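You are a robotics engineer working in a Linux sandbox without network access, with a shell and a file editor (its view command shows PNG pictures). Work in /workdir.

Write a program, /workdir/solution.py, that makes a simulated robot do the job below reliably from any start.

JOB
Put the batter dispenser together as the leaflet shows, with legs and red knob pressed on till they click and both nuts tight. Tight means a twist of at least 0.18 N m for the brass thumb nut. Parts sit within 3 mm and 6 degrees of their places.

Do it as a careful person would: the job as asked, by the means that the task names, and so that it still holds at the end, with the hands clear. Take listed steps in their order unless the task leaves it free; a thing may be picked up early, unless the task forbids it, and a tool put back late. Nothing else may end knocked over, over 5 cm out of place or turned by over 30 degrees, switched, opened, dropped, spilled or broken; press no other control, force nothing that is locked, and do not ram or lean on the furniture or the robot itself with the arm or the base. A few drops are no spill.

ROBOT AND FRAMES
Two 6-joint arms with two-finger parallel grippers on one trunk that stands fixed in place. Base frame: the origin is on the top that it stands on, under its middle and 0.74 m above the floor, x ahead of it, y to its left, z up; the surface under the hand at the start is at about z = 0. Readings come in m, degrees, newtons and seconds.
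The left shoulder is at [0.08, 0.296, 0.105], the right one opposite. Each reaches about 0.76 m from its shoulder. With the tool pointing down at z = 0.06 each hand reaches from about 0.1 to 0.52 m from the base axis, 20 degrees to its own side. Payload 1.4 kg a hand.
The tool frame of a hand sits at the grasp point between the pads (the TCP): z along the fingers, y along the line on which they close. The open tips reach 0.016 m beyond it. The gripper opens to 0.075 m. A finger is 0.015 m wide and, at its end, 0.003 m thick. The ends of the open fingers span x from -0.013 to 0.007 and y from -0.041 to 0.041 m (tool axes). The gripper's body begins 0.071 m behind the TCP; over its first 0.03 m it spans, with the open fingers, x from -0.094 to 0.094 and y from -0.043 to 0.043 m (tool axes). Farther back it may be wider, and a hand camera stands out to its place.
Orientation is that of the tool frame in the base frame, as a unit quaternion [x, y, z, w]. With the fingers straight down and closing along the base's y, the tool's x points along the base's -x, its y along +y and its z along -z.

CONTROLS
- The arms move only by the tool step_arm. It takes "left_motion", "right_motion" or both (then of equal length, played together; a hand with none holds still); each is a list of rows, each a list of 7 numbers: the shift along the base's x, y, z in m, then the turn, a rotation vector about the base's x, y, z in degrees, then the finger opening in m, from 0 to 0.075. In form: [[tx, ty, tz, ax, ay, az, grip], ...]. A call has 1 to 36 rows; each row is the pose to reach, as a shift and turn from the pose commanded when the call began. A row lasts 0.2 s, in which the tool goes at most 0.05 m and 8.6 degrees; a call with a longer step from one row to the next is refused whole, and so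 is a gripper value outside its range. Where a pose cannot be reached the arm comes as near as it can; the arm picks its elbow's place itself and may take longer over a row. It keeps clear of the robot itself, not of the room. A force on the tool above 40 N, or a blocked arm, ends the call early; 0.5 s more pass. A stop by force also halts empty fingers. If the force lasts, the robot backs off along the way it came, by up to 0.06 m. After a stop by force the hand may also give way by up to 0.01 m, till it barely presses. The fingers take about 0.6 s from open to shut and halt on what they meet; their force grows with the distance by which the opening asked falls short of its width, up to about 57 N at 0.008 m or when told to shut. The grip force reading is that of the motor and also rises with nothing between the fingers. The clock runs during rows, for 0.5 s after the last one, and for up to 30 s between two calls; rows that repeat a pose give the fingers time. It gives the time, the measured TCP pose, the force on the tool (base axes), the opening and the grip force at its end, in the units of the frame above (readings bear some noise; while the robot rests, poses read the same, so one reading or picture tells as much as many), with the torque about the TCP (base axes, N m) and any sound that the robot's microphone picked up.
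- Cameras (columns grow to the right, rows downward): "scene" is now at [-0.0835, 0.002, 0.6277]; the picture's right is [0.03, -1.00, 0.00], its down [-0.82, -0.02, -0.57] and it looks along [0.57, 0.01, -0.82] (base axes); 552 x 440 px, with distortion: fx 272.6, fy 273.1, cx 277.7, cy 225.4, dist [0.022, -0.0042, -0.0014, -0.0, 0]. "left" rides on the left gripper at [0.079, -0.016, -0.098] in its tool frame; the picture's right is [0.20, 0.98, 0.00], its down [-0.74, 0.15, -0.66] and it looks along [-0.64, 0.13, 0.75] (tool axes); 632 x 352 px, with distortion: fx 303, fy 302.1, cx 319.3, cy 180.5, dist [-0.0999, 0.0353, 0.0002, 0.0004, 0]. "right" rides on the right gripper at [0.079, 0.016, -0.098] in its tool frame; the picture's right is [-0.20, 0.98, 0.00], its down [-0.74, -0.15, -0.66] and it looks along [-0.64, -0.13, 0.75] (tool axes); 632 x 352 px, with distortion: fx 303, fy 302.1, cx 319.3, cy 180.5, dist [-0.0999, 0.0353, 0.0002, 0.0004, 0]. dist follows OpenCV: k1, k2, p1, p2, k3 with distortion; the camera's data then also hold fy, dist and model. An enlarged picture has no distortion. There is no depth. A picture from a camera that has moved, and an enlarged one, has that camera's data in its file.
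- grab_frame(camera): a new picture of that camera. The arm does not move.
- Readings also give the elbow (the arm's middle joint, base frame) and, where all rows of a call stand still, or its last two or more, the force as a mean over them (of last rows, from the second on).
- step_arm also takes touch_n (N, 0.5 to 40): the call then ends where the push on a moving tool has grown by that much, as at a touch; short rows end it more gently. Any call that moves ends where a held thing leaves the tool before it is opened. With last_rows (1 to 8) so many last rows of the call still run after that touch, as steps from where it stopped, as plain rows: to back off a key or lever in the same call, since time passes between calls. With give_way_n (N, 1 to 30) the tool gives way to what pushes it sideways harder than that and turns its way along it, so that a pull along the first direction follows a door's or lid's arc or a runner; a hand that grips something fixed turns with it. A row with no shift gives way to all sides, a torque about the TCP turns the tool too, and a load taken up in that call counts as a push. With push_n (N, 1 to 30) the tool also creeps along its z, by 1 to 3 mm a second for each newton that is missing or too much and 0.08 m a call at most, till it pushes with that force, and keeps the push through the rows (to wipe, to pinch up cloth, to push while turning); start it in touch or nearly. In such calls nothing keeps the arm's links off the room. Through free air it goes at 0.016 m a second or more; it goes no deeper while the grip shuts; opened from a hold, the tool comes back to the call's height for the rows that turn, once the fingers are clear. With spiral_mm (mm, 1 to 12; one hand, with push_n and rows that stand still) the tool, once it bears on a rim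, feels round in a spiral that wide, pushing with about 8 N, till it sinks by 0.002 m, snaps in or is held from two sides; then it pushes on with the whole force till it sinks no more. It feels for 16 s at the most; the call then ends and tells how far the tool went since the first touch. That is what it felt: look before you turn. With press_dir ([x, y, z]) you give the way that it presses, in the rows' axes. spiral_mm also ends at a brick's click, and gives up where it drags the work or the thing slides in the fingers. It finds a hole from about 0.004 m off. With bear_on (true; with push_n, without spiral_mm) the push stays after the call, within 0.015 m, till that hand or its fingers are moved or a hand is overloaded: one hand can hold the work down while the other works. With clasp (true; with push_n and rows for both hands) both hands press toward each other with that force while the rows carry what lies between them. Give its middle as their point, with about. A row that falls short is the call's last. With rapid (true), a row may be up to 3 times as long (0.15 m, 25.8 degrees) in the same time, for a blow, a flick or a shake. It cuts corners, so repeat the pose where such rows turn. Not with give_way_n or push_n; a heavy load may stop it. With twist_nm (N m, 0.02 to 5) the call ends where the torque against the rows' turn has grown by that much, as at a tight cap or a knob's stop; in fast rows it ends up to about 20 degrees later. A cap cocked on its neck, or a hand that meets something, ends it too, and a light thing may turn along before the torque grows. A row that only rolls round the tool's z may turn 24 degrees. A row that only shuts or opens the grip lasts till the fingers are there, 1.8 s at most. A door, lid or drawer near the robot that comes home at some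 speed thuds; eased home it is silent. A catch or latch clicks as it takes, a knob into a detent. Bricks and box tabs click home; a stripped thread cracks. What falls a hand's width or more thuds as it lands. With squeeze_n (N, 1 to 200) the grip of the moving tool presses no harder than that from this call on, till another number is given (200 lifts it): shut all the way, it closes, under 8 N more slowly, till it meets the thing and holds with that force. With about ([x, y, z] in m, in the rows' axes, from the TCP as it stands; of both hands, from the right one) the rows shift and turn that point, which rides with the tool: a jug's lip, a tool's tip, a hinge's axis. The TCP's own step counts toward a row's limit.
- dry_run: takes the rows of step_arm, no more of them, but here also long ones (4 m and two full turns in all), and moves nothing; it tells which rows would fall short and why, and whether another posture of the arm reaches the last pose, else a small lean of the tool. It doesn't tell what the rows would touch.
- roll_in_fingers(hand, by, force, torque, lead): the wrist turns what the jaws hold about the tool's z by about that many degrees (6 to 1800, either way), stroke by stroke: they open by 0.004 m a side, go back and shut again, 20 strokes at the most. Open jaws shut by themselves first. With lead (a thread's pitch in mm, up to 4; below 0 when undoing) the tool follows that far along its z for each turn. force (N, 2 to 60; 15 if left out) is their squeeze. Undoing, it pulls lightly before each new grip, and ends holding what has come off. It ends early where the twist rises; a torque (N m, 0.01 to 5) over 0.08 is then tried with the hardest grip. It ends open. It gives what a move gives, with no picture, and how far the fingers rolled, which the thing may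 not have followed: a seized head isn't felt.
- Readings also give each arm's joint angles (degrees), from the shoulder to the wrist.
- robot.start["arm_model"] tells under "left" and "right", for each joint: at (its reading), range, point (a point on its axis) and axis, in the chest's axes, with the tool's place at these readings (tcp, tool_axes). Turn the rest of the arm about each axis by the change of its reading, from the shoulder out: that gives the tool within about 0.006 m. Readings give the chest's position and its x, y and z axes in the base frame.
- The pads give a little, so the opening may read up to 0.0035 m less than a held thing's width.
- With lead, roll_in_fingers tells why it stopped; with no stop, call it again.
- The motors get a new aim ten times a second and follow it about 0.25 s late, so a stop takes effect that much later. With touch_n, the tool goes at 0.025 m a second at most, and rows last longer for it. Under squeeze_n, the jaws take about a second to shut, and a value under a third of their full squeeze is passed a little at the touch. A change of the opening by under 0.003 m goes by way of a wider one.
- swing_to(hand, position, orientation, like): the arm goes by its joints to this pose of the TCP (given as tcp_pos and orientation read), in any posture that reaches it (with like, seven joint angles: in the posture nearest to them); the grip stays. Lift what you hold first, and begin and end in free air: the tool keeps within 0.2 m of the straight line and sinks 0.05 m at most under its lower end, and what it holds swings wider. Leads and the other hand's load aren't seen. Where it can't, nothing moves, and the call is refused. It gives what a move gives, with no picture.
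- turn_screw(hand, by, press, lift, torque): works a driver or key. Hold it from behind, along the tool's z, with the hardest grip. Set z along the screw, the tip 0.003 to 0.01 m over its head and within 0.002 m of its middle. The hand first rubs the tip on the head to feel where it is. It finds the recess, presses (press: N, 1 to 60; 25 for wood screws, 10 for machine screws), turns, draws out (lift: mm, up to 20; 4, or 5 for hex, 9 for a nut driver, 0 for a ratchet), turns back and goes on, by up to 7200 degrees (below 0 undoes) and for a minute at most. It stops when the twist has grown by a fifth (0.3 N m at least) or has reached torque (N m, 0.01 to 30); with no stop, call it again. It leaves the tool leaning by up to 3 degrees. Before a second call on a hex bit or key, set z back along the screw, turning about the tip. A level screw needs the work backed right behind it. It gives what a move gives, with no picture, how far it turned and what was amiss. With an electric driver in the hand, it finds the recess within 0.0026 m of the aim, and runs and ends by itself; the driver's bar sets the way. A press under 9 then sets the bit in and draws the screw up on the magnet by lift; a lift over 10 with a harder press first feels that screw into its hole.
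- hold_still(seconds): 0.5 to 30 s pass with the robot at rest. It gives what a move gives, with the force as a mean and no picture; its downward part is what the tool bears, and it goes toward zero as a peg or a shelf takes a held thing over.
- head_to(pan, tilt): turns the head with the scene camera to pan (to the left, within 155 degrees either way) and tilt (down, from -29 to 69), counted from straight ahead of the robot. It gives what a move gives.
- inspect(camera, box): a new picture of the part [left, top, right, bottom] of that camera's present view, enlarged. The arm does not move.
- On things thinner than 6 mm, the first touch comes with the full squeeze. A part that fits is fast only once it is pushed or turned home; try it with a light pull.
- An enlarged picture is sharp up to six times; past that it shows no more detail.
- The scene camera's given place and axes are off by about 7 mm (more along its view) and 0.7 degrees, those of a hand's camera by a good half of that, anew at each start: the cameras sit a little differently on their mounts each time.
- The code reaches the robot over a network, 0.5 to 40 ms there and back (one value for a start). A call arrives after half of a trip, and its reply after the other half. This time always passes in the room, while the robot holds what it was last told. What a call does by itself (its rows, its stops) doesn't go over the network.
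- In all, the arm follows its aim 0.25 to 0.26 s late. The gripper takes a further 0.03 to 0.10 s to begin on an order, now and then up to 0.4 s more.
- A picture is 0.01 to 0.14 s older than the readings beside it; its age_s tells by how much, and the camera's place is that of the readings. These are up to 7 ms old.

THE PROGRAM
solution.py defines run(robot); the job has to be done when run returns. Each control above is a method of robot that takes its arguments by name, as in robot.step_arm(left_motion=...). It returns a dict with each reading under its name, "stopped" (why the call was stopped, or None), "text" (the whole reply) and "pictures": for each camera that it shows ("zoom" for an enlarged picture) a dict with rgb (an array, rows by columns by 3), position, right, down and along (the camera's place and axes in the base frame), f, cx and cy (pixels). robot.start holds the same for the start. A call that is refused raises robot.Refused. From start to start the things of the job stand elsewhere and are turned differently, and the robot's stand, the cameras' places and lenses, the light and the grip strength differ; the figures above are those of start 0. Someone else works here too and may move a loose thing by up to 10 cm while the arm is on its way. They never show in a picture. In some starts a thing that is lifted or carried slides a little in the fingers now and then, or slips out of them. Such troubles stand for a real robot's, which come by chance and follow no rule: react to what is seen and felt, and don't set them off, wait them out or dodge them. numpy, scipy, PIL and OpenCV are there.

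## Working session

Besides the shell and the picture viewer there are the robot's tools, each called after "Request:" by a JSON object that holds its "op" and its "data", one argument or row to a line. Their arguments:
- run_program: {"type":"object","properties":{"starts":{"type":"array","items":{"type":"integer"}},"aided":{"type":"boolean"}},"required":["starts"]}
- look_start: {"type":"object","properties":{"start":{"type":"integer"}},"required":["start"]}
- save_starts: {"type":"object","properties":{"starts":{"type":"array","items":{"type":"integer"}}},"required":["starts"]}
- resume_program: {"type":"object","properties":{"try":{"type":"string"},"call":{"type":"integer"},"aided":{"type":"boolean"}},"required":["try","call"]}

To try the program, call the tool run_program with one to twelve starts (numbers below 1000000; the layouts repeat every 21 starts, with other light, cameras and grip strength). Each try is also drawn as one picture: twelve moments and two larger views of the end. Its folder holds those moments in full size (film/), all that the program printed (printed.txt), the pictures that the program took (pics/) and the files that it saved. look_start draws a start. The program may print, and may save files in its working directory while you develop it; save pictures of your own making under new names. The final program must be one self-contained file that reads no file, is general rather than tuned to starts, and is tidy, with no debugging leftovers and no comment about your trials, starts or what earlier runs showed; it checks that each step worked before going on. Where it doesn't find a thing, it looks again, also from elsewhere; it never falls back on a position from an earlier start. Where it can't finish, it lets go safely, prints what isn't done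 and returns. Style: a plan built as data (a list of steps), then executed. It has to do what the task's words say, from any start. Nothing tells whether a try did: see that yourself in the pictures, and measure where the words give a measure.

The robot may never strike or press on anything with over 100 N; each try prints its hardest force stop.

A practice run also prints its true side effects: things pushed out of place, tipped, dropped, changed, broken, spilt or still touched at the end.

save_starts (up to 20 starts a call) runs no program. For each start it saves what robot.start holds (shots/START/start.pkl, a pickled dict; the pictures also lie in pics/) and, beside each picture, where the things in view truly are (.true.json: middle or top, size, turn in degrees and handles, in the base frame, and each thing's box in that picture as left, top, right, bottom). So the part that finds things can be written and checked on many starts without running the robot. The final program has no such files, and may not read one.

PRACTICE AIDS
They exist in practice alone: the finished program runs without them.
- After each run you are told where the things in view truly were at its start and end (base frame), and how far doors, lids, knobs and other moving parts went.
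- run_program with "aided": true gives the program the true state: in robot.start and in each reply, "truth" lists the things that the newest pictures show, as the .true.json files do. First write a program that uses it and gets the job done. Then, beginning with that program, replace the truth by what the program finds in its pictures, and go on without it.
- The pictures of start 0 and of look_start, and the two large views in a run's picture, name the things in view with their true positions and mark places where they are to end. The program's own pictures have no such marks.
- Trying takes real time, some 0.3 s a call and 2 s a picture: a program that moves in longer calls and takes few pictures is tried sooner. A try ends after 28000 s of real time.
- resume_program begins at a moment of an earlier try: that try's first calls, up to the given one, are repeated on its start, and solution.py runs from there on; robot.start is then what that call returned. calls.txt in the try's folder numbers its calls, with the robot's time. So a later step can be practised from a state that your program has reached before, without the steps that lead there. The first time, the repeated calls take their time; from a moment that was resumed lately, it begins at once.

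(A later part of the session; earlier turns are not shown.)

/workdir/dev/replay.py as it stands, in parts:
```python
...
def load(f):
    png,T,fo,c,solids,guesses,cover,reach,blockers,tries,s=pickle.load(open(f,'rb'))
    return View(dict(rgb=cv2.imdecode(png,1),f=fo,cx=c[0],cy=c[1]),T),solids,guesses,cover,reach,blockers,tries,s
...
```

Request:
{"op": "run_program", "data": {
  "starts": [10,11,12,14,15,17,18,19,20,24,25,30],
  "aided": true
}}

```text
start 10: the program ran to its end; ended at 1663 s after 911 calls; force stops 0; side effects: none; picture: runs/031_start10/film.png
truly, at the start (base frame, m): dispenser base middle [0.409, 0.003, 0.012], turned -98.0 degrees; drip cup middle [0.306, 0.415, 0.018], turned -106.0 degrees; carrier ring middle [0.187, 0.146, 0.014], turned 159.0 degrees; batter funnel middle [0.429, -0.29, 0.07], turned -117.0 degrees; valve plunger middle [0.426, 0.191, 0.078], turned -89.0 degrees; guide bar middle [0.169, -0.161, 0.005], turned 13.0 degrees; dispenser leg middle [0.423, 0.335, 0.075], turned -89.0 degrees; dispenser leg middle [0.424, 0.287, 0.075], turned -89.0 degrees; dispenser leg middle [0.425, 0.239, 0.075], turned -89.0 degrees; brass thumb nut middle [0.242, -0.361, 0.007], turned -72.0 degrees; brass thumb nut middle [0.354, -0.131, 0.007], turned -127.0 degrees; red plunger knob middle [0.269, -0.013, 0.013], turned -102.0 degrees; funnel rest middle [0.449, -0.252, 0.038], turned -105.0 degrees; drying block middle [0.425, 0.263, 0.011], turned -89.0 degrees; dispenser leaflet middle [0.577, 0.349, 0.133], turned -88.0 degrees
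truly, at the end (base frame, m): dispenser base middle [0.408, 0.004, 0.012], turned -99.0 degrees; drip cup middle [0.399, 0.004, 0.028], turned -165.0 degrees; carrier ring middle [0.408, 0.003, 0.144], turned -99.0 degrees; batter funnel middle [0.391, -0.039, 0.137], turned -98.0 degrees; valve plunger middle [0.398, 0.005, 0.146], turned -85.0 degrees; guide bar middle [0.398, 0.005, 0.187], turned 172.0 degrees; dispenser leg middle [0.468, -0.005, 0.077], turned -98.0 degrees; dispenser leg middle [0.36, -0.053, 0.077], turned -68.0 degrees; dispenser leg middle [0.379, 0.072, 0.077], turned -19.0 degrees; brass thumb nut middle [0.458, -0.003, 0.199], turned 19.0 degrees; brass thumb nut middle [0.337, 0.014, 0.199], turned -171.0 degrees; red plunger knob middle [0.398, 0.005, 0.223], turned -53.0 degrees
tighten nut 1: the fingers have missed the nut
press on the knob: the knob is not where it was
DONE

start 11: the program ran to its end; ended at 1578 s after 854 calls; force stops 0; side effects: none; picture: runs/031_start11/film.png
truly, at the start (base frame, m): dispenser base middle [0.369, 0.0, 0.012], turned 4.0 degrees; drip cup middle [0.29, 0.368, 0.018], turned 42.0 degrees; carrier ring middle [0.223, 0.183, 0.014], turned 8.0 degrees; batter funnel middle [0.555, -0.276, 0.07], turned -97.0 degrees; valve plunger middle [0.448, 0.19, 0.078], turned -96.0 degrees; guide bar middle [0.431, -0.225, 0.005], turned -98.0 degrees; dispenser leg middle [0.465, 0.333, 0.075], turned -96.0 degrees; dispenser leg middle [0.459, 0.285, 0.075], turned -96.0 degrees; dispenser leg middle [0.454, 0.238, 0.075], turned -96.0 degrees; brass thumb nut middle [0.232, -0.234, 0.007], turned 107.0 degrees; red plunger knob middle [0.317, -0.281, 0.013],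 turned -118.0 degrees; drying block middle [0.457, 0.262, 0.011], turned -96.0 degrees; funnel rest middle [0.56, -0.232, 0.038], turned -87.0 degrees; dispenser leaflet middle [0.622, 0.338, 0.133], turned -91.0 degrees
truly, at the end (base frame, m): dispenser base middle [0.369, 0.0, 0.012], turned 4.0 degrees; drip cup middle [0.37, -0.011, 0.028], turned -25.0 degrees; carrier ring middle [0.37, 0.0, 0.144], turned 4.0 degrees; batter funnel middle [0.414, -0.006, 0.137], turned 3.0 degrees; valve plunger middle [0.369, -0.008, 0.146], turned -73.0 degrees; guide bar middle [0.368, -0.009, 0.187], turned -87.0 degrees; dispenser leg middle [0.434, -0.035, 0.077], turned -144.0 degrees; dispenser leg middle [0.308, -0.044, 0.077], turned -156.0 degrees; dispenser leg middle [0.365, 0.06, 0.077], turned -126.0 degrees; brass thumb nut middle [0.366, 0.053, 0.199], turned -178.0 degrees; brass thumb nut middle [0.373, -0.069, 0.199], turned 73.0 degrees; red plunger knob middle [0.369, -0.008, 0.223], turned -134.0 degrees
lay the ring on the legs: stopped in row 10 (right hand): the held thing left the tool; the commanded pose is now the measured one
set nut 1 on its stud: the nut is not where it was
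DONE

start 12: the program ran to its end; ended at 1458 s after 772 calls; force stops 0; side effects: none; picture: runs/031_start12/film.png
truly, at the start (base frame, m): dispenser base middle [0.209, 0.048, 0.012], turned -52.0 degrees; drip cup middle [0.259, 0.507, 0.018], turned 36.0 degrees; carrier ring middle [0.226, 0.299, 0.014], turned 25.0 degrees; batter funnel middle [0.3, -0.255, 0.07], turned -94.0 degrees; valve plunger middle [0.389, 0.227, 0.078], turned -83.0 degrees; guide bar middle [0.442, 0.013, 0.005], turned 27.0 degrees; dispenser leg middle [0.372, 0.37, 0.075], turned -83.0 degrees; dispenser leg middle [0.384, 0.327, 0.075], turned -81.0 degrees; dispenser leg middle [0.383, 0.274, 0.075], turned -83.0 degrees; brass thumb nut middle [0.381, -0.079, 0.007], turned -162.0 degrees; brass thumb nut middle [0.464, -0.176, 0.007], turned -104.0 degrees; red plunger knob middle [0.126, -0.145, 0.013], turned 23.0 degrees; drying block middle [0.381, 0.298, 0.011], turned -83.0 degrees; funnel rest middle [0.303, -0.211, 0.038], turned -84.0 degrees; dispenser leaflet middle [0.558, 0.403, 0.133], turned -92.0 degrees
truly, at the end (base frame, m): dispenser base middle [0.209, 0.048, 0.012], turned -52.0 degrees; drip cup middle [0.201, 0.041, 0.028], turned -67.0 degrees; carrier ring middle [0.209, 0.047, 0.144], turned -52.0 degrees; batter funnel middle [0.229, 0.007, 0.137], turned -51.0 degrees; valve plunger middle [0.202, 0.041, 0.146], turned -108.0 degrees; guide bar middle [0.201, 0.041, 0.187], turned 39.0 degrees; dispenser leg middle [0.216, -0.027, 0.077], turned -173.0 degrees; dispenser leg middle [0.256, 0.084, 0.077], turned -32.0 degrees; dispenser leg middle [0.139, 0.074, 0.077], turned -154.0 degrees; brass thumb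 nut middle [0.154, 0.003, 0.199], turned -167.0 degrees; brass thumb nut middle [0.249, 0.079, 0.199], turned -128.0 degrees; red plunger knob middle [0.202, 0.041, 0.223], turned 52.0 degrees; dispenser leaflet middle [0.558, 0.403, 0.133], turned -92.0 degrees; drying block middle [0.38, 0.298, 0.011], turned -83.0 degrees
DONE

start 14: the program ran to its end; ended at 1540 s after 836 calls; force stops 0; side effects: none; picture: runs/031_start14/film.png
truly, at the start (base frame, m): dispenser base middle [0.27, 0.109, 0.012], turned -1.0 degrees; carrier ring middle [0.3, 0.321, 0.014], turned -18.0 degrees; batter funnel middle [0.453, -0.216, 0.07], turned -99.0 degrees; valve plunger middle [0.471, 0.261, 0.078], turned -79.0 degrees; guide bar middle [0.287, -0.177, 0.005], turned -44.0 degrees; dispenser leg middle [0.445, 0.403, 0.075], turned -79.0 degrees; dispenser leg middle [0.454, 0.356, 0.075], turned -79.0 degrees; dispenser leg middle [0.462, 0.309, 0.075], turned -79.0 degrees; brass thumb nut middle [0.142, -0.12, 0.007], turned 76.0 degrees; brass thumb nut middle [0.367, -0.027, 0.007], turned 10.0 degrees; red plunger knob middle [0.474, 0.073, 0.013], turned -11.0 degrees; funnel rest middle [0.459, -0.172, 0.038], turned -89.0 degrees; drying block middle [0.458, 0.332, 0.011], turned -79.0 degrees; dispenser leaflet middle [0.632, 0.382, 0.133], turned -90.0 degrees
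truly, at the end (base frame, m): dispenser base middle [0.27, 0.109, 0.012], turned -1.0 degrees; drip cup middle [0.27, 0.098, 0.028], turned 18.0 degrees; carrier ring middle [0.271, 0.109, 0.144], turned -1.0 degrees; batter funnel middle [0.316, 0.099, 0.137], turned -1.0 degrees; valve plunger middle [0.271, 0.1, 0.146], turned -110.0 degrees; guide bar middle [0.271, 0.101, 0.187], turned 89.0 degrees; dispenser leg middle [0.205, 0.071, 0.077], turned -51.0 degrees; dispenser leg middle [0.271, 0.169, 0.077], turned -102.0 degrees; brass thumb nut middle [0.272, 0.161, 0.199], turned 112.0 degrees; brass thumb nut middle [0.27, 0.039, 0.199], turned -33.0 degrees; red plunger knob middle [0.271, 0.1, 0.223], turned -53.0 degrees
DONE

start 15: the program ran to its end; ended at 1728 s after 914 calls; force stops 0; side effects: none; picture: runs/031_start15/film.png
truly, at the start (base frame, m): dispenser base middle [0.376, -0.112, 0.012], turned 125.0 degrees; drip cup middle [0.214, 0.354, 0.018], turned 165.0 degrees; carrier ring middle [0.25, 0.156, 0.014], turned 102.0 degrees; batter funnel middle [0.497, -0.409, 0.07], turned -130.0 degrees; valve plunger middle [0.409, 0.141, 0.078], turned -116.0 degrees; guide bar middle [0.276, -0.361, 0.005], turned 172.0 degrees; dispenser leg middle [0.472, 0.271, 0.075], turned -116.0 degrees; dispenser leg middle [0.451, 0.228, 0.075], turned -116.0 degrees; dispenser leg middle [0.43, 0.185, 0.075], turned -116.0 degrees; brass thumb nut middle [0.197, -0.269, 0.007], turned 166.0 degrees; red plunger knob middle [0.551, -0.179, 0.013], turned -107.0 degrees; drying block middle [0.441, 0.206, 0.011], turned -116.0 degrees; funnel rest middle [0.525, -0.375, 0.038], turned -120.0 degrees; dispenser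 leaflet middle [0.629, 0.2, 0.133], turned -90.0 degrees
truly, at the end (base frame, m): dispenser base middle [0.376, -0.112, 0.012], turned 125.0 degrees; drip cup middle [0.384, -0.108, 0.028], turned -157.0 degrees; carrier ring middle [0.377, -0.111, 0.144], turned 125.0 degrees; batter funnel middle [0.359, -0.072, 0.137], turned 126.0 degrees; valve plunger middle [0.386, -0.108, 0.146], turned -111.0 degrees; guide bar middle [0.385, -0.108, 0.187], turned -145.0 degrees; dispenser leg middle [0.445, -0.141, 0.077], turned -115.0 degrees; dispenser leg middle [0.327, -0.147, 0.077], turned -165.0 degrees; dispenser leg middle [0.372, -0.038, 0.077], turned -155.0 degrees; brass thumb nut middle [0.336, -0.144, 0.199], turned -102.0 degrees; brass thumb nut middle [0.435, -0.072, 0.199], turned -162.0 degrees; red plunger knob middle [0.386, -0.108, 0.223], turned -131.0 degrees
set the cup into its seat: the cup is not where it was
DONE

start 17: the program ran to its end; ended at 1629 s after 870 calls; force stops 0; side effects: none; picture: runs/031_start17/film.png
truly, at the start (base frame, m): dispenser base middle [0.282, -0.149, 0.012], turned 154.0 degrees; drip cup middle [0.362, 0.112, 0.018], turned 13.0 degrees; carrier ring middle [0.185, 0.087, 0.014], turned -23.0 degrees; batter funnel middle [0.515, -0.481, 0.07], turned -76.0 degrees; valve plunger middle [0.442, 0.037, 0.078], turned -90.0 degrees; guide bar middle [0.325, -0.391, 0.005], turned -11.0 degrees; dispenser leg middle [0.443, 0.181, 0.075], turned -90.0 degrees; dispenser leg middle [0.442, 0.133, 0.075], turned -90.0 degrees; dispenser leg middle [0.442, 0.085, 0.075], turned -90.0 degrees; brass thumb nut middle [0.26, -0.495, 0.007], turned 68.0 degrees; red plunger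 knob middle [0.271, -0.655, 0.013], turned 80.0 degrees; funnel rest middle [0.504, -0.438, 0.038], turned -66.0 degrees; drying block middle [0.442, 0.109, 0.011], turned -90.0 degrees; dispenser leaflet middle [0.605, 0.046, 0.133], turned -92.0 degrees
truly, at the end (base frame, m): dispenser base middle [0.282, -0.149, 0.012], turned 154.0 degrees; drip cup middle [0.287, -0.14, 0.028], turned -73.0 degrees; carrier ring middle [0.281, -0.148, 0.144], turned 154.0 degrees; batter funnel middle [0.246, -0.121, 0.137], turned 153.0 degrees; valve plunger middle [0.287, -0.141, 0.146], turned -59.0 degrees; guide bar middle [0.287, -0.142, 0.187], turned 63.0 degrees; dispenser leg middle [0.256, -0.203, 0.077], turned -125.0 degrees; dispenser leg middle [0.356, -0.141, 0.077], turned -115.0 degrees; dispenser leg middle [0.242, -0.086, 0.077], turned -175.0 degrees; brass thumb nut middle [0.259, -0.196, 0.199], turned -179.0 degrees; brass thumb nut middle [0.314, -0.087, 0.199], turned 79.0 degrees; red plunger knob middle [0.287, -0.141, 0.223], turned -127.0 degrees
DONE

start 18: the program ran to its end; ended at 1685 s after 958 calls; force stops 0; side effects: none; picture: runs/031_start18/film.png
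truly, at the start (base frame, m): dispenser base middle [0.423, 0.135, 0.012], turned -97.0 degrees; drip cup middle [0.283, 0.203, 0.018], turned -167.0 degrees; carrier ring middle [0.271, 0.355, 0.014], turned 0.0 degrees; batter funnel middle [0.44, -0.161, 0.07], turned -89.0 degrees; valve plunger middle [0.408, 0.36, 0.078], turned -110.0 degrees; guide bar middle [0.172, 0.114, 0.005], turned 131.0 degrees; dispenser leg middle [0.458, 0.495, 0.075], turned -110.0 degrees; dispenser leg middle [0.441, 0.45, 0.075], turned -110.0 degrees; dispenser leg middle [0.425, 0.405, 0.075], turned -110.0 degrees; brass thumb nut middle [0.152, -0.011, 0.007], turned 161.0 degrees; brass thumb nut middle [0.613, 0.045, 0.007], turned 24.0 degrees; red plunger knob middle [0.284, -0.048, 0.013], turned 74.0 degrees; funnel rest middle [0.44, -0.116, 0.038], turned -79.0 degrees; drying block middle [0.433, 0.427, 0.011], turned -110.0 degrees; dispenser leaflet middle [0.63, 0.442, 0.133], turned -90.0 degrees
truly, at the end (base frame, m): dispenser base middle [0.423, 0.135, 0.012], turned -97.0 degrees; drip cup middle [0.414, 0.135, 0.028], turned -174.0 degrees; carrier ring middle [0.423, 0.133, 0.144], turned -96.0 degrees; batter funnel middle [0.409, 0.09, 0.137], turned -97.0 degrees; valve plunger middle [0.414, 0.134, 0.146], turned -108.0 degrees; guide bar middle [0.414, 0.134, 0.187], turned 173.0 degrees; dispenser leg middle [0.483, 0.128, 0.077], turned -146.0 degrees; dispenser leg middle [0.377, 0.076, 0.077], turned -166.0 degrees; dispenser leg middle [0.391, 0.202, 0.077], turned -137.0 degrees; brass thumb nut middle [0.354, 0.141, 0.199], turned -130.0 degrees; brass thumb nut middle [0.475, 0.127, 0.199], turned -58.0 degrees; red plunger knob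 middle [0.414, 0.134, 0.223], turned 126.0 degrees
find the base and calibrate the arms: the left hand's camera doesn't find its fingers and the base
find the base and calibrate the arms: the left hand's camera doesn't find its fingers and the base
lay the bar over plunger and studs: left hand out of reach, approached as far as the arm can
DONE

start 19: the program ran to its end; ended at 740 s after 389 calls; force stops 0; side effects: none; picture: runs/031_start19/film.png
truly, at the start (base frame, m): dispenser base middle [0.388, 0.137, 0.012], turned 177.0 degrees; drip cup middle [0.228, 0.366, 0.018], turned -147.0 degrees; carrier ring middle [0.143, 0.141, 0.014], turned 90.0 degrees; batter funnel middle [0.455, -0.188, 0.07], turned -74.0 degrees; valve plunger middle [0.424, 0.326, 0.078], turned -80.0 degrees; guide bar middle [0.546, 0.128, 0.005], turned 73.0 degrees; dispenser leg middle [0.4, 0.468, 0.075], turned -80.0 degrees; dispenser leg middle [0.408, 0.421, 0.075], turned -80.0 degrees; dispenser leg middle [0.416, 0.373, 0.075], turned -80.0 degrees; brass thumb nut middle [0.053, -0.116, 0.007], turned 167.0 degrees; brass thumb nut middle [0.189, -0.129, 0.007], turned -117.0 degrees; red plunger knob middle [0.117, -0.149, 0.013], turned 161.0 degrees; funnel rest middle [0.442, -0.146, 0.038], turned -64.0 degrees; drying block middle [0.412, 0.397, 0.011], turned -80.0 degrees; dispenser leaflet middle [0.616, 0.446, 0.133], turned -92.0 degrees
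truly, at the end (base frame, m): dispenser base middle [0.388, 0.137, 0.012], turned 177.0 degrees; drip cup middle [0.389, 0.147, 0.028], turned 141.0 degrees; carrier ring middle [0.388, 0.137, 0.144], turned 178.0 degrees; batter funnel middle [0.345, 0.148, 0.137], turned 177.0 degrees; valve plunger middle [0.39, 0.145, 0.146], turned -85.0 degrees; guide bar middle [0.546, 0.128, 0.005], turned 73.0 degrees; dispenser leg middle [0.453, 0.174, 0.077], turned -92.0 degrees; dispenser leg middle [0.386, 0.077, 0.077], turned -63.0 degrees; dispenser leg middle [0.327, 0.179, 0.077], turned -112.0 degrees; brass thumb nut middle [0.053, -0.116, 0.007], turned 167.0 degrees; brass thumb nut middle [0.189, -0.129, 0.007], turned -117.0 degrees; red plunger knob middle [0.117, -0.149, 0.013], turned 161.0 degrees
lay the bar over plunger and studs: no way to carry the bar
lay the bar over plunger and studs: no way to carry the bar
lay the bar over plunger and studs: no way to carry the bar
lay the bar over plunger and studs: no way to carry the bar
lay the bar over plunger and studs: no way to carry the bar
lay the bar over plunger and studs: no way to carry the bar
FAILED 9

start 20: the program ran to its end; ended at 979 s after 873 calls; force stops 0; side effects: none; picture: runs/031_start20/film.png
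truly, at the start (base frame, m): dispenser base middle [0.298, 0.247, 0.012], turned -86.0 degrees; drip cup middle [0.23, 0.627, 0.018], turned -133.0 degrees; carrier ring middle [0.067, 0.452, 0.014], turned 77.0 degrees; batter funnel middle [0.44, -0.009, 0.07], turned -119.0 degrees; valve plunger middle [0.427, 0.479, 0.078], turned -65.0 degrees; guide bar middle [0.18, 0.035, 0.005], turned -80.0 degrees; dispenser leg middle [0.366, 0.61, 0.075], turned -65.0 degrees; dispenser leg middle [0.387, 0.566, 0.075], turned -65.0 degrees; dispenser leg middle [0.407, 0.523, 0.075], turned -65.0 degrees; brass thumb nut middle [0.085, -0.106, 0.007], turned 97.0 degrees; brass thumb nut middle [0.241, -0.075, 0.007], turned -40.0 degrees; red plunger knob middle [0.16, -0.145, 0.013], turned 18.0 degrees; drying block middle [0.397, 0.544, 0.011], turned -65.0 degrees; funnel rest middle [0.462, 0.029, 0.038], turned -109.0 degrees; dispenser leaflet middle [0.579, 0.55, 0.133], turned -90.0 degrees
truly, at the end (base frame, m): dispenser base middle [0.298, 0.247, 0.012], turned -86.0 degrees; drip cup middle [0.23, 0.627, 0.018], turned -133.0 degrees; carrier ring middle [0.067, 0.452, 0.014], turned 77.0 degrees; batter funnel middle [0.44, -0.009, 0.07], turned -119.0 degrees; valve plunger middle [0.427, 0.479, 0.078], turned -65.0 degrees; guide bar middle [0.18, 0.035, 0.005], turned -80.0 degrees; dispenser leg middle [0.366, 0.61, 0.075], turned -65.0 degrees; dispenser leg middle [0.387, 0.566, 0.075], turned -65.0 degrees; dispenser leg middle [0.407, 0.523, 0.075], turned -65.0 degrees; brass thumb nut middle [0.085, -0.106, 0.007], turned 97.0 degrees; brass thumb nut middle [0.241, -0.075, 0.007], turned -40.0 degrees; red plunger knob middle [0.16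, -0.145, 0.013], turned 18.0 degrees
  return _methods._mean(a, axis=axis, dtype=dtype,
  ret = um.true_divide(
set the cup into its seat: the cup is not where it was
set the cup into its seat: the cup is not where it was
set the cup into its seat: the cup is not where it was
set the cup into its seat: the cup is not where it was
set the cup into its seat: the cup is not where it was
set the cup into its seat: the cup is not where it was
FAILED 1

start 24: the program ran to its end; ended at 823 s after 436 calls; force stops 0; side effects: none; picture: runs/031_start24/film.png
truly, at the start (base frame, m): dispenser base middle [0.417, -0.23, 0.012], turned -166.0 degrees; drip cup middle [0.35, 0.188, 0.018], turned 168.0 degrees; carrier ring middle [0.195, -0.032, 0.014], turned -104.0 degrees; batter funnel middle [0.434, -0.483, 0.07], turned -113.0 degrees; valve plunger middle [0.436, -0.029, 0.078], turned -95.0 degrees; guide bar middle [0.181, -0.27, 0.005], turned 44.0 degrees; dispenser leg middle [0.449, 0.115, 0.075], turned -95.0 degrees; dispenser leg middle [0.445, 0.067, 0.075], turned -95.0 degrees; dispenser leg middle [0.441, 0.019, 0.075], turned -95.0 degrees; brass thumb nut middle [0.155, -0.498, 0.007], turned -57.0 degrees; red plunger knob middle [0.282, -0.652, 0.013], turned -77.0 degrees; funnel rest middle [0.452, -0.442, 0.038], turned -103.0 degrees; drying block middle [0.443, 0.043, 0.011], turned -95.0 degrees; dispenser leaflet middle [0.631, 0.136, 0.133], turned -90.0 degrees
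truly, at the end (base frame, m): dispenser base middle [0.417, -0.23, 0.012], turned -166.0 degrees; drip cup middle [0.413, -0.22, 0.028], turned 71.0 degrees; carrier ring middle [0.416, -0.23, 0.144], turned -167.0 degrees; batter funnel middle [0.372, -0.231, 0.137], turned -167.0 degrees; valve plunger middle [0.415, -0.221, 0.146], turned -97.0 degrees; guide bar middle [0.264, -0.01, 0.005], turned 129.0 degrees; dispenser leg middle [0.469, -0.176, 0.077], turned -67.0 degrees; dispenser leg middle [0.431, -0.288, 0.077], turned -46.0 degrees; dispenser leg middle [0.346, -0.206, 0.077], turned -66.0 degrees; brass thumb nut middle [0.155, -0.498, 0.007], turned -57.0 degrees; red plunger knob middle [0.282, -0.652, 0.013], turned -77.0 degrees
  return _methods._mean(a, axis=axis, dtype=dtype,
  ret = um.true_divide(
lay the ring on the legs: the ring is not where it was
lay the ring on the legs: the ring is not where it was
lay the ring on the legs: the ring is not where it was
lay the bar over plunger and studs: no way to carry the bar
lay the bar over plunger and studs: no way to carry the bar
lay the bar over plunger and studs: no way to carry the bar
lay the bar over plunger and studs: no way to carry the bar
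lay the bar over plunger and studs: no way to carry the bar
lay the bar over plunger and studs: no way to carry the bar
FAILED 9

start 25: the program ran to its end; ended at 1597 s after 849 calls; force stops 0; side effects: none; picture: runs/031_start25/film.png
truly, at the start (base frame, m): dispenser base middle [0.261, 0.156, 0.012], turned 83.0 degrees; drip cup middle [0.395, 0.565, 0.018], turned -6.0 degrees; carrier ring middle [0.259, 0.409, 0.014], turned 125.0 degrees; batter funnel middle [0.511, -0.198, 0.07], turned -95.0 degrees; valve plunger middle [0.449, 0.19, 0.078], turned -93.0 degrees; guide bar middle [0.486, 0.084, 0.005], turned -1.0 degrees; dispenser leg middle [0.457, 0.334, 0.075], turned -93.0 degrees; dispenser leg middle [0.454, 0.286, 0.075], turned -93.0 degrees; dispenser leg middle [0.452, 0.238, 0.075], turned -93.0 degrees; brass thumb nut middle [0.342, -0.361, 0.007], turned 160.0 degrees; brass thumb nut middle [0.363, -0.208, 0.007], turned -167.0 degrees; red plunger knob middle [0.287, -0.206, 0.013], turned -169.0 degrees; funnel rest middle [0.515, -0.154, 0.038], turned -85.0 degrees; drying block middle [0.453, 0.262, 0.011], turned -93.0 degrees; dispenser leaflet middle [0.626, 0.458, 0.133], turned -89.0 degrees
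truly, at the end (base frame, m): dispenser base middle [0.261, 0.156, 0.012], turned 82.0 degrees; drip cup middle [0.272, 0.154, 0.028], turned -84.0 degrees; carrier ring middle [0.262, 0.157, 0.144], turned 82.0 degrees; batter funnel middle [0.276, 0.198, 0.137], turned 83.0 degrees; valve plunger middle [0.271, 0.154, 0.146], turned -61.0 degrees; guide bar middle [0.271, 0.153, 0.187], turned -7.0 degrees; dispenser leg middle [0.292, 0.088, 0.077], turned -58.0 degrees; dispenser leg middle [0.308, 0.213, 0.077], turned -128.0 degrees; dispenser leg middle [0.201, 0.164, 0.077], turned -47.0 degrees; brass thumb nut middle [0.332, 0.147, 0.198], turned 160.0 degrees; brass thumb nut middle [0.211, 0.161, 0.199], turned 127.0 degrees; red plunger knob middle [0.272, 0.154, 0.223], turned -164.0 degrees
hang the funnel in the ring: right hand out of reach, approached as far as the arm can
DONE

start 30: the program ran to its end; ended at 1595 s after 848 calls; force stops 0; side effects: none; picture: runs/031_start30/film.png
truly, at the start (base frame, m): dispenser base middle [0.196, -0.023, 0.012], turned 95.0 degrees; drip cup middle [0.233, 0.399, 0.018], turned 50.0 degrees; carrier ring middle [0.223, 0.232, 0.014], turned 68.0 degrees; batter funnel middle [0.549, -0.277, 0.07], turned -127.0 degrees; valve plunger middle [0.473, 0.153, 0.078], turned -82.0 degrees; guide bar middle [0.33, -0.254, 0.005], turned -74.0 degrees; dispenser leg middle [0.453, 0.296, 0.075], turned -82.0 degrees; dispenser leg middle [0.459, 0.248, 0.075], turned -82.0 degrees; dispenser leg middle [0.466, 0.2, 0.075], turned -82.0 degrees; brass thumb nut middle [0.346, -0.079, 0.007], turned -3.0 degrees; red plunger knob middle [0.326, 0.028, 0.013], turned 38.0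 degrees; drying block middle [0.463, 0.224, 0.011], turned -82.0 degrees; funnel rest middle [0.576, -0.242, 0.038], turned -117.0 degrees; dispenser leaflet middle [0.623, 0.29, 0.133], turned -88.0 degrees
truly, at the end (base frame, m): dispenser base middle [0.196, -0.023, 0.012], turned 96.0 degrees; drip cup middle [0.205, -0.022, 0.028], turned -64.0 degrees; carrier ring middle [0.197, -0.022, 0.144], turned 95.0 degrees; batter funnel middle [0.202, 0.023, 0.137], turned 97.0 degrees; valve plunger middle [0.207, -0.022, 0.146], turned -94.0 degrees; guide bar middle [0.207, -0.022, 0.187], turned 6.0 degrees; dispenser leg middle [0.242, -0.083, 0.077], turned -45.0 degrees; dispenser leg middle [0.136, -0.029, 0.077], turned -174.0 degrees; dispenser leg middle [0.229, 0.044, 0.077], turned -124.0 degrees; brass thumb nut middle [0.146, -0.028, 0.199], turned -21.0 degrees; brass thumb nut middle [0.268, -0.014, 0.199], turned 18.0 degrees; red plunger knob middle [0.207, -0.022, 0.223], turned 84.0 degrees
hang the funnel in the ring: something is in the right hand's way
DONE
```

```bash
cd /workdir
python3 tools/stat.py 031; cat tools/lg.py; cat tools/ov.py; cat tools/pl.py
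```

```text
10 |2 P |3 e |9 P |11 [fingers have missed the nu] |14 [knob is not where it was] |15
11 |3 s6/0 |5 e |6 LOST LOST [ped in row 10 (right hand)] |10 [nut is not where it was] |15
12 |7 s9/5 |15
14 |7 s8/4 |15
15 |1 [cup is not where it was] |3 e |7 P [funnel is not where it was] |12 e |15
17 |7 P [funnel is not where it was] |15
18 |0 [left hand's camera doesn't] [left hand's camera doesn't] |3 [nut is not where it was] |9 r [ hand out of reach, approa] P |15
19 |7 P [funnel is not where it was] |9 P [ay to carry the bar] P [ay to carry the bar] P [ay to carry the bar] P [ay to carry the bar] P [ay to carry the bar] P [ay to carry the bar]
20 |1 [cup is not where it was] [cup is not where it was] [cup is not where it was] [cup is not where it was] [cup is not where it was] P [cup is not where it was]
24 |2 P |6 [ring is not where it was] [ring is not where it was] [ring is not where it was] |9 P [ay to carry the bar] P [ay to carry the bar] P [ay to carry the bar] P [ay to carry the bar] P [ay to carry the bar] P [ay to carry the bar]
25 |7 P [funnel is not where it was] r [t hand out of reach, appro] |15
30 |7 P [funnel is not where it was] [thing is in the right hand] |15
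import sys,glob,re
# lg.py RUN [from] [to] [mode] : compact log; mode s = summary (scores inline, only last moves), f = full
d=sorted(glob.glob('/workdir/runs/'+sys.argv[1]+'*'))[-1]; L=open(d+'/log.txt').read().split('\n'); a=sys.argv[2:]+['']*3
i=next((k for k,l in enumerate(L) if a[0] and re.search(a[0],l)),0); j=next((k for k,l in enumerate(L) if k>i and a[1] and re.search(a[1],l)),len(L)); L=[re.sub(' +',' ',l) for l in L[i:j+1]]
if a[2]=='f': print('\n'.join(l[:170] for l in L)); sys.exit()
row=[]
for k,l in enumerate(L):
    m=re.match(r'\[.*?\] see (\d+) (\w)\w* (\w+) ([\d.]+) \d+ \((\S+) (\S+) (\S+)',l)
    if m:
        off=sum(float(x)**2 for x in m.groups()[4:])**.5
        row.append((m[1]+':' if not row else '')+f"{m[2]}{m[4][1:]}/{off:.0f}"); continue
    if ' mv ' in l and k+2<len(L) and ' mv ' in L[k+1] and ' mv ' in L[k+2] and ' mv ' in L[min(k+3,len(L)-1)]: continue
    if ' mv ' in l and k+1<len(L) and ' see ' in L[k+1] and 'placed' not in ' '.join(L[k:k+8]): continue
    if 'checkpoint' in l: continue
    print((' '.join(row)+' | ' if row else '')+re.sub(r' M\(.*?\)','',l)[:150]); row=[]
if row: print(' '.join(row))
import sys,glob,cv2,numpy as np
# ov.py RUN cols scale n1 n2-n3 ... -> v/a.png
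d=sorted(glob.glob('/workdir/runs/'+sys.argv[1]+'*'))[-1]; cols,sc=int(sys.argv[2]),float(sys.argv[3]); ns=[]
for a in sys.argv[4:]:
    p=a.split('-'); ns+=range(int(p[0]),int(p[-1])+1)
ims=[cv2.imread(f'{d}/ov/{n:03d}.jpg') for n in ns]; ims=[cv2.resize(i,None,fx=sc,fy=sc,interpolation=cv2.INTER_AREA if sc<1 else cv2.INTER_CUBIC) for i in ims if i is not None]
h=max(i.shape[0] for i in ims); w=max(i.shape[1] for i in ims); M=np.zeros((-(-len(ims)//cols)*h,cols*w,3),np.uint8)
for k,i in enumerate(ims): M[k//cols*h:k//cols*h+i.shape[0],k%cols*w:k%cols*w+i.shape[1]]=i
cv2.imwrite('/workdir/v/a.png',M)
import sys,glob,re,numpy as np,collections
P=collections.defaultdict(list); S=collections.defaultdict(list)
for d in [d for a in sys.argv[1:] for d in sorted(glob.glob('/workdir/runs/'+a+'*'))]:
    kind=None; L=open(d+'/log.txt').read().split('\n')
    for i,l in enumerate(L):
        m=re.search(r'HOLD (\w+)',l)
        if m: kind=m[1]
        m=re.search(r'placed \((.*?)\)',l)
        if m: P[kind].append(np.array(m[1].split(),float))
        if 'snap' in l:
            m=re.search(r'mv \d+ \(\S+ \S+ (\S+).*a-r\(\S+ \S+ (\S+)\)',L[i+1]); S[kind].append((float(m[1]),float(m[2]))) if m else 0
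np.set_printoptions(precision=1,suppress=True)
for k,v in P.items(): v=np.array(v); print(k,len(v),'mean',v.mean(0),'sd',v.std(0),'max',abs(v).max(0))
for k,v in S.items(): print(k,'snap h/aim',' '.join(f'{a:.0f}/{b:.0f}' for a,b in v))
```

```bash
cd /workdir && python3 tools/pl.py 031; python3 tools/lg.py 031_start20 "STEP 0" "FAILED" | head -60
```

```text
cup 11 mean [ 0.1 -0.5  0.   0.  -0.2  0. ] sd [0.5 0.4 0.2 0.2 0.5 0. ] max [1.  1.2 0.3 0.5 1.2 0. ]
ring 11 mean [-0.1 -0.1  0.1 -0.  -0.1 -0. ] sd [0.4 0.4 0.2 0.1 0.1 0.2] max [0.6 0.6 0.4 0.2 0.5 0.4]
funnel 16 mean [ 0.1 -0.1 -0.2 -0.   0.1  0.1] sd [0.6 0.6 0.3 0.1 0.2 0.5] max [1.2 1.1 0.8 0.3 0.5 1.3]
plunger 11 mean [ 0.1 -0.1  0.2 -0.1  0.2  0. ] sd [0.2 0.4 0.2 0.2 0.2 0. ] max [0.6 0.8 0.5 0.4 0.5 0. ]
bar 9 mean [ 0.7 -0.2 -0.2  0.3 -0.2 -0. ] sd [0.5 0.5 0.2 0.4 0.4 0.2] max [1.6 0.9 0.6 0.8 1.2 0.4]
nut 36 mean [-0.2  0.1 -0.5 -0.   0.2  0. ] sd [0.4 0.4 0.7 0.5 0.3 0. ] max [1.  1.  1.5 1.1 0.9 0. ]
leg snap h/aim -1/-6 -1/-7 -1/-11 -1/-3 -1/-6 -1/-4 -1/-8 -2/-10 -0/-9 -0/-3 -0/-6 -1/-4 -1/-10 -2/-10 -0/-4 -0/-5 -1/-7 -0/-4 -1/-4 -1/-10 -1/-3 -0/-5 -2/-11 -1/-3 -2/-9 -1/-10 -1/-11 -1/-7 -1/-6 -1/-2 -1/-9 -1/-8 -2/-9
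knob snap h/aim 0/-12 -0/-7 -1/-9 1/-4 -0/-10 0/-10 -1/-5 -1/-8 -0/-6
[0 0s] STEP 0 find the base and calibrate the arms
001:s.70/20 s.67/37 s.83/35 s.67/43 s.66/26 s.11/72 s.08/26 s.09/29 s.08/41 s.08/21 s.07/11 s.08/14 s.00/0 s.11/12 s.08/8 s.15/16 s.13/16 s.89/4 s.54/3 s.65/5 s.68/5 s.21/58 s.06/30 s.05/56 s.07/29 s.05/14 s.04/17 s.07/17 s.18/14 s.10/6 s.16/25 s.14/9 s.12/9 s.10/22 s.10/47 s.14/26 s.08/16 s.06/2 s.08/32 s.09/11 s.09/9 s.15/5 s.12/9 s.12/18 s.11/11 s.11/89 s.08/23 s.08/41 s.08/24 s.02/2 s.05/64 s.09/14 s.00/0 s.10/10 s.07/4 s.15/6 s.20/22 l.63/8 l.58/0 l.68/14 l.65/5 l.70/1 l.74/1 l.63/2 l.66/1 l.66/2 s.69/0 r.57/8 r.55/2 r.69/9 r.68/4 r.67/7 r.70/3 r.67/3 r.73/1 r.66/2 s.69/0 | [126 178s] STEP 1 set the cup into its seat
078:s.08/24 s.08/42 s.12/32 s.07/71 s.08/23 s.06/63 s.08/10 s.00/0 s.09/11 s.08/11 s.16/7 s.17/24 s.07/27 s.07/45 s.08/20 s.07/18 s.02/2 s.05/65 s.09/14 s.00/0 s.09/9 s.08/11 s.15/9 s.14/12 s.06/31 s.05/43 s.06/24 s.07/29 s.05/8 s.06/15 s.16/8 s.14/9 s.14/25 s.16/25 s.07/20 s.06/11 s.10/23 s.13/55 s.05/16 s.06/7 s.07/15 s.09/10 s.10/7 s.15/10 s.13/18 s.12/14 s.12/16 l.06/28 l.08/12 l.09/26 l.07/21 l.07/21 l.09/20 l.07/20 l.08/14 l.08/22 l.08/21 l.07/19 l.07/19 l.27/8 l.11/30 l.06/6 l.13/10 l.11/22 l.08/12 l.12/10 l.06/22 l.10/12 l.07/7 l.16/10 l.16/18 l.15/21 l.16/55 l.06/28 l.10/12 l.16/20 l.32/26 l.11/17 l.12/3 l.12/4 l.08/53 l.16/7 l.15/19 l.15/17 l.04/36 l.07/10 l.11/24 l.12/16 l.17/21 l.12/3 l.34/25 l.12/9 r.21/15 r.21/20 r.13/4 r.15/12 r.14/5 r.14/23 r.12/56 r.09/32 r.12/16 r.20/23 r.08/20 r.06/1 r.10/9 r.31/16 r.09/16 r.14/46 r.10/30 r.11/17 r.20/9 r.09/23 r.06/7 r.17/14 r.10/10 r.07/20 r.06/71 r.11/29 r.31/108 r.35/1 r.06/38 r.13/17 r.16/26 r.13/22 r.12/24 r.15/8 r.11/28 r.14/6 r.11/22 r.07/12 r.61/19 | [303 395s] HOLD cup 1.24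 left 12 [60, 70] (208 603 0)
209:s.05/71 s.09/27 s.07/46 s.08/24 s.54/28 s.62/69 l.17/9 | [311 400s] MISS cup
[311 400s] SETBACK the cup is not where it was
216:s.09/13 s.09/8 s.07/4 s.15/9 s.13/18 s.15/24 s.08/15 s.00/0 s.09/11 s.14/9 s.07/7 s.15/4 s.08/9 s.09/10 s.13/2 s.15/23 s.13/10 s.13/16 s.09/9 s.09/12 s.09/12 s.15/11 s.12/8 s.10/11 l.08/23 l.09/21 l.08/20 l.08/21 l.08/21 l.07/19 l.08/21 l.08/22 l.22/19 l.07/20 l.09/22 l.24/22 l.13/7 l.08/21 l.12/7 l.10/10 l.07/25 l.07/21 l.08/10 l.10/9 l.12/25 l.34/27 l.12/4 l.17/22 l.10/24 l.36/25 l.14/25 l.12/9 l.12/3 l.12/12 r.21/19 r.20/15 r.13/11 r.16/25 r.14/9 r.13/4 r.21/4 r.05/7 r.09/20 r.30/17 r.27/18 r.10/6 r.21/30 r.11/19 r.06/7 r.05/6 r.34/17 r.11/8 r.15/27 r.10/12 r.11/13 r.15/10 r.09/9 r.14/28 r.59/21 | [426 530s] HOLD cup 1.24 left 12 [60, 70] (208 603 0)
295:l.19/11 | [429 536s] MISS cup
[429 536s] SETBACK the cup is not where it was
296:s.09/15 s.09/13 s.07/11 s.17/7 s.14/13 s.13/17 s.07/17 s.00/0 s.10/11 s.07/9 s.15/10 s.21/22 s.09/13 s.10/7 s.07/19 s.15/21 s.12/19 s.17/15 s.10/11 s.08/9 s.16/13 s.14/8 s.10/11 s.12/18 l.08/19 l.08/21 l.09/24 l.09/23 l.07/18 l.07/21 l.07/20 l.09/20 l.07/19 l.26/22 l.24/24 l.07/20 l.09/23 l.12/7 l.13/9 l.07/24 l.11/11 l.07/21 l.08/10 l.30/25 l.13/19 l.12/5 l.11/10 l.13/1 l.11/24 l.13/20 l.16/24 l.11/4 l.28/23 l.12/6 r.20/13 r.22/17 r.14/1 r.14/8 r.14/19 r.17/2 r.20/3 r.07/7 r.10/21 r.30/17 r.11/6 r.08/20 r.21/9 r.08/21 r.05/1 r.32/16 r.10/6 r.10/7 r.15/24 r.13/22 r.15/5 r.09/9 r.10/13 r.16/15 r.63/18 | [548 654s] HOLD cup 1.24 left 12 [60, 70] (208 603 0)
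375:l.17/10 | [552 660s] MISS cup
[552 660s] SETBACK the cup is not where it was
376:s.09/15 s.09/13 s.07/12 s.15/2 s.13/14 s.10/9 s.09/15 s.00/0 s.11/6 s.05/7 s.16/3 s.10/9 s.09/15 s.20/19 s.15/21 s.07/14 s.11/10 s.08/5 s.09/9 s.08/10 s.10/11 s.15/6 s.12/16 s.12/14 l.07/22 l.09/21 l.07/18 l.08/22 l.23/8 l.09/25 l.08/24 l.08/22 l.23/23 l.07/19 l.07/21 l.23/21 l.12/4 l.08/22 l.12/10 l.07/22 l.11/11 l.13/5 l.09/11 l.35/26 l.10/9 l.13/22 l.12/5 l.16/25 l.10/11 l.12/17 l.13/23 l.16/26 l.12/3 l.36/26 r.22/22 r.22/18 r.15/5 r.17/7 r.11/6 r.11/2 r.15/12 r.10/21 r.06/7 r.19/15 r.10/3 r.09/19 r.21/11 r.21/24 r.30/17 r.06/4 r.09/19 r.10/2 r.16/24 r.12/24 r.11/19 r.15/5 r.14/29 r.09/7 r.61/23 | [668 761s] HOLD cup 1.24 left 12 [60, 70] (207 604 0)
455:l.19/10 | [671 766s] MISS cup
[671 766s] SETBACK the cup is not where it was
456:s.08/16 s.10/11 s.08/14 s.15/2 s.12/10 s.09/11 s.07/5 s.00/0 s.00/0 s.10/11 s.05/5 s.06/10 s.07/2 s.17/21 s.12/10 s.13/16 s.11/7 s.07/14 s.08/9 s.09/9 s.08/10 s.16/6 s.13/18 s.09/11 l.08/22 l.09/21 l.08/18 l.22/12 l.09/24 l.08/17 l.09/20 l.09/21 l.08/21 l.22/13 l.08/21 l.08/21 l.08/26 l.12/8 l.10/14 l.12/13 l.11/10 l.07/23 l.09/12 l.12/14 l.33/27 l.13/4 l.13/5 l.15/14 l.09/10 l.10/11 l.11/9 l.33/22 l.36/27 l.12/4 r.21/24 r.21/23 r.14/11 r.11/4 r.12/10 r.18/3 r.22/5 r.08/21 r.11/2 r.28/18 r.05/8 r.07/21 r.22/5 r.12/8 r.14/12 r.11/1 r.09/23 r.33/16 r.18/17 r.11/15 r.12/23 r.15/7 r.11/23 r.12/3 r.60/23 | [787 863s] HOLD cup 1.24 left 12 [60, 70] (208 604 0)
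535:l.20/10 | [790 867s] MISS cup
[790 867s] SETBACK the cup is not where it was
536:s.07/6 s.10/9 s.06/12 s.15/9 s.10/11 s.13/16 s.09/14 s.00/0 s.10/12 s.06/8 s.14/13 s.21/24 s.08/8 s.12/10 s.08/17 s.08/5 s.14/18 s.19/17 s.09/9 s.09/9 s.15/6 s.12/2 s.12/18 s.10/11 l.08/19 l.08/21 l.08/23 l.23/22 l.08/20 l.08/19 l.08/14 l.09/20 l.09/23 l.09/20 l.07/19 l.07/19 l.12/8 l.10/16 l.10/23 l.13/6 l.07/20 l.11/12 l.11/22 l.30/28 l.15/23 l.11/21 l.12/6 l.14/3 l.12/25 l.37/26 | [869 937s] PUTBY cup
[869 937s] HOLD cup 0.11 left 49 [250, 290] (69 -244 0)
586:l.19/3 | [872 972s] MISS cup
[872 972s] SETBACK the cup is not where it was
```

View /workdir/runs/031_start20/film.png

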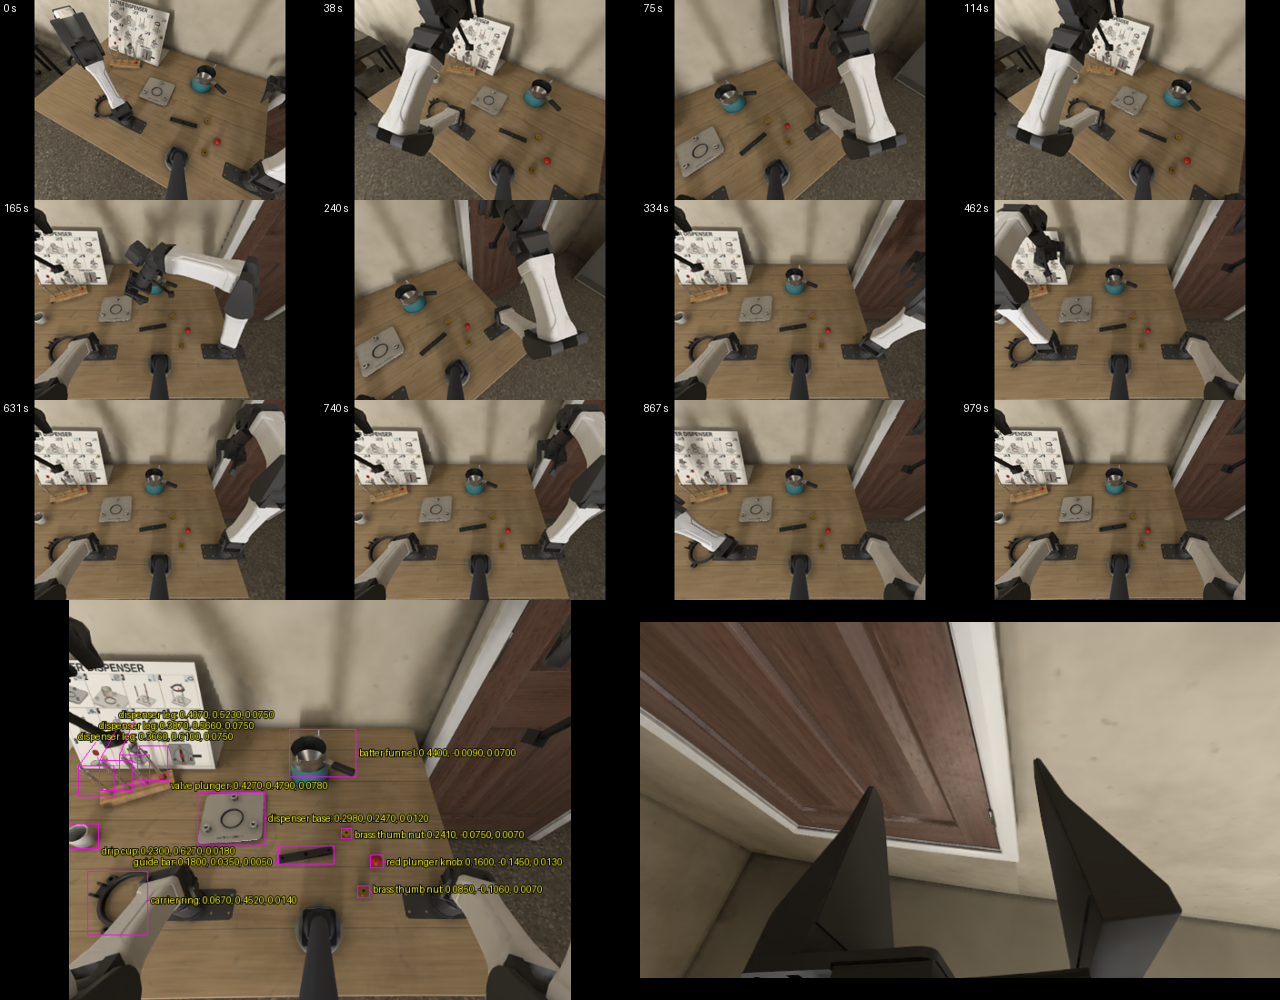

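```bash
cd /workdir && ls runs/031_start20/pics | wc -l; grep -n "inspect left" runs/031_start20/calls.txt | head -5; sed -n 170,215p runs/031_start20/calls.txt | cut -c1-150; ls runs/031_start20/pics | sed -n 200,260p | tr '\n' ' '
```

```text
1464
170 222.7 s inspect
171 226.6 s head_to
172 226.7 s inspect
173 226.7 s inspect
174 230.7 s head_to
175 230.7 s inspect
176 230.7 s inspect
177 231.5 s inspect
178 232.3 s inspect
179 232.9 s inspect
180 233.5 s inspect
181 234.1 s inspect
182 236.9 s head_to
183 236.9 s inspect
184 237.4 s inspect
185 240.0 s inspect
186 242.2 s inspect
187 243.9 s inspect
188 246.6 s inspect
189 249.3 s inspect
190 253.3 s head_to
191 253.4 s inspect
192 253.4 s inspect
193 254.2 s inspect
194 254.9 s inspect
195 255.5 s inspect
196 256.1 s inspect
197 256.7 s inspect
198 258.1 s inspect
199 262.8 s step_arm
200 262.9 s inspect
201 266.8 s step_arm
202 266.8 s inspect
203 267.1 s inspect
204 269.5 s inspect
205 270.1 s inspect
206 270.9 s inspect
207 271.5 s inspect
208 272.2 s inspect
209 272.8 s inspect
210 274.1 s inspect
211 274.5 s inspect
212 275.2 s inspect
213 276.0 s inspect
214 276.6 s inspect
215 277.3 s inspect
158_zoom.png 159_zoom.json 159_zoom.png 162_zoom.json 162_zoom.png 163_zoom.json 163_zoom.png 165_zoom.json 165_zoom.png 166_zoom.json 166_zoom.png 167_zoom.json 167_zoom.png 168_zoom.json 168_zoom.png 169_zoom.json 169_zoom.png 170_zoom.json 170_zoom.png 171_zoom.json 171_zoom.png 172_zoom.json 172_zoom.png 173_zoom.json 173_zoom.png 174_zoom.json 174_zoom.png 176_zoom.json 176_zoom.png 177_zoom.json 177_zoom.png 178_zoom.json 178_zoom.png 180_zoom.json 180_zoom.png 181_zoom.json 181_zoom.png 183_zoom.json 183_zoom.png 184_zoom.json 184_zoom.png 185_zoom.json 185_zoom.png 186_zoom.json 186_zoom.png 187_zoom.json 187_zoom.png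 190_zoom.json 190_zoom.png 192_zoom.json 192_zoom.png 193_zoom.json 193_zoom.png 195_zoom.json 195_zoom.png 196_zoom.json 196_zoom.png 197_zoom.json 197_zoom.png 198_zoom.json 198_zoom.png 
```

```bash
cd /workdir && cat > tools/wide.py <<'EOF'
import sys,glob,json,cv2,numpy as np
# wide.py RUN cols scale from to : wide-angle hand/scene pictures between two call numbers
d=sorted(glob.glob('/workdir/runs/'+sys.argv[1]+'*'))[-1]; cols,sc=int(sys.argv[2]),float(sys.argv[3]); ims=[]
for f in sorted(glob.glob(d+'/pics/*_zoom.json'),key=lambda f:int(f.split('/')[-1].split('_')[0])):
    n=int(f.split('/')[-1].split('_')[0]); j=json.load(open(f))
    if int(sys.argv[4])<=n<=int(sys.argv[5]):
        im=cv2.imread(f[:-4]+'png')
        if j['f']/im.shape[1]<.55 and (len(sys.argv)>6 or im.shape[1]/im.shape[0]>1.5):
            im=cv2.resize(im,None,fx=sc,fy=sc,interpolation=cv2.INTER_AREA); cv2.putText(im,str(n),(3,16),0,.55,(0,255,255),2); ims.append(im)
h=max(i.shape[0] for i in ims); w=max(i.shape[1] for i in ims); M=np.zeros((-(-len(ims)//cols)*h,cols*w,3),np.uint8)
for k,i in enumerate(ims): M[k//cols*h:k//cols*h+i.shape[0],k%cols*w:k%cols*w+i.shape[1]]=i
cv2.imwrite('/workdir/v/a.png',M); print(M.shape)
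EOF
cat runs/031_start20/pics/198_zoom.json; python3 tools/wide.py 031_start20 3 0.62 150 300
```

```text
{"position": [-0.0981, 0.0434, 0.6266], "right": [0.5743, -0.8187, 0.0], "down": [-0.6787, -0.4761, -0.5592], "along": [0.4578, 0.3212, -0.829], "f": 1660.7, "cx": -103.8, "cy": 806.8, "age_s": 0.042}(654, 1176, 3)
```

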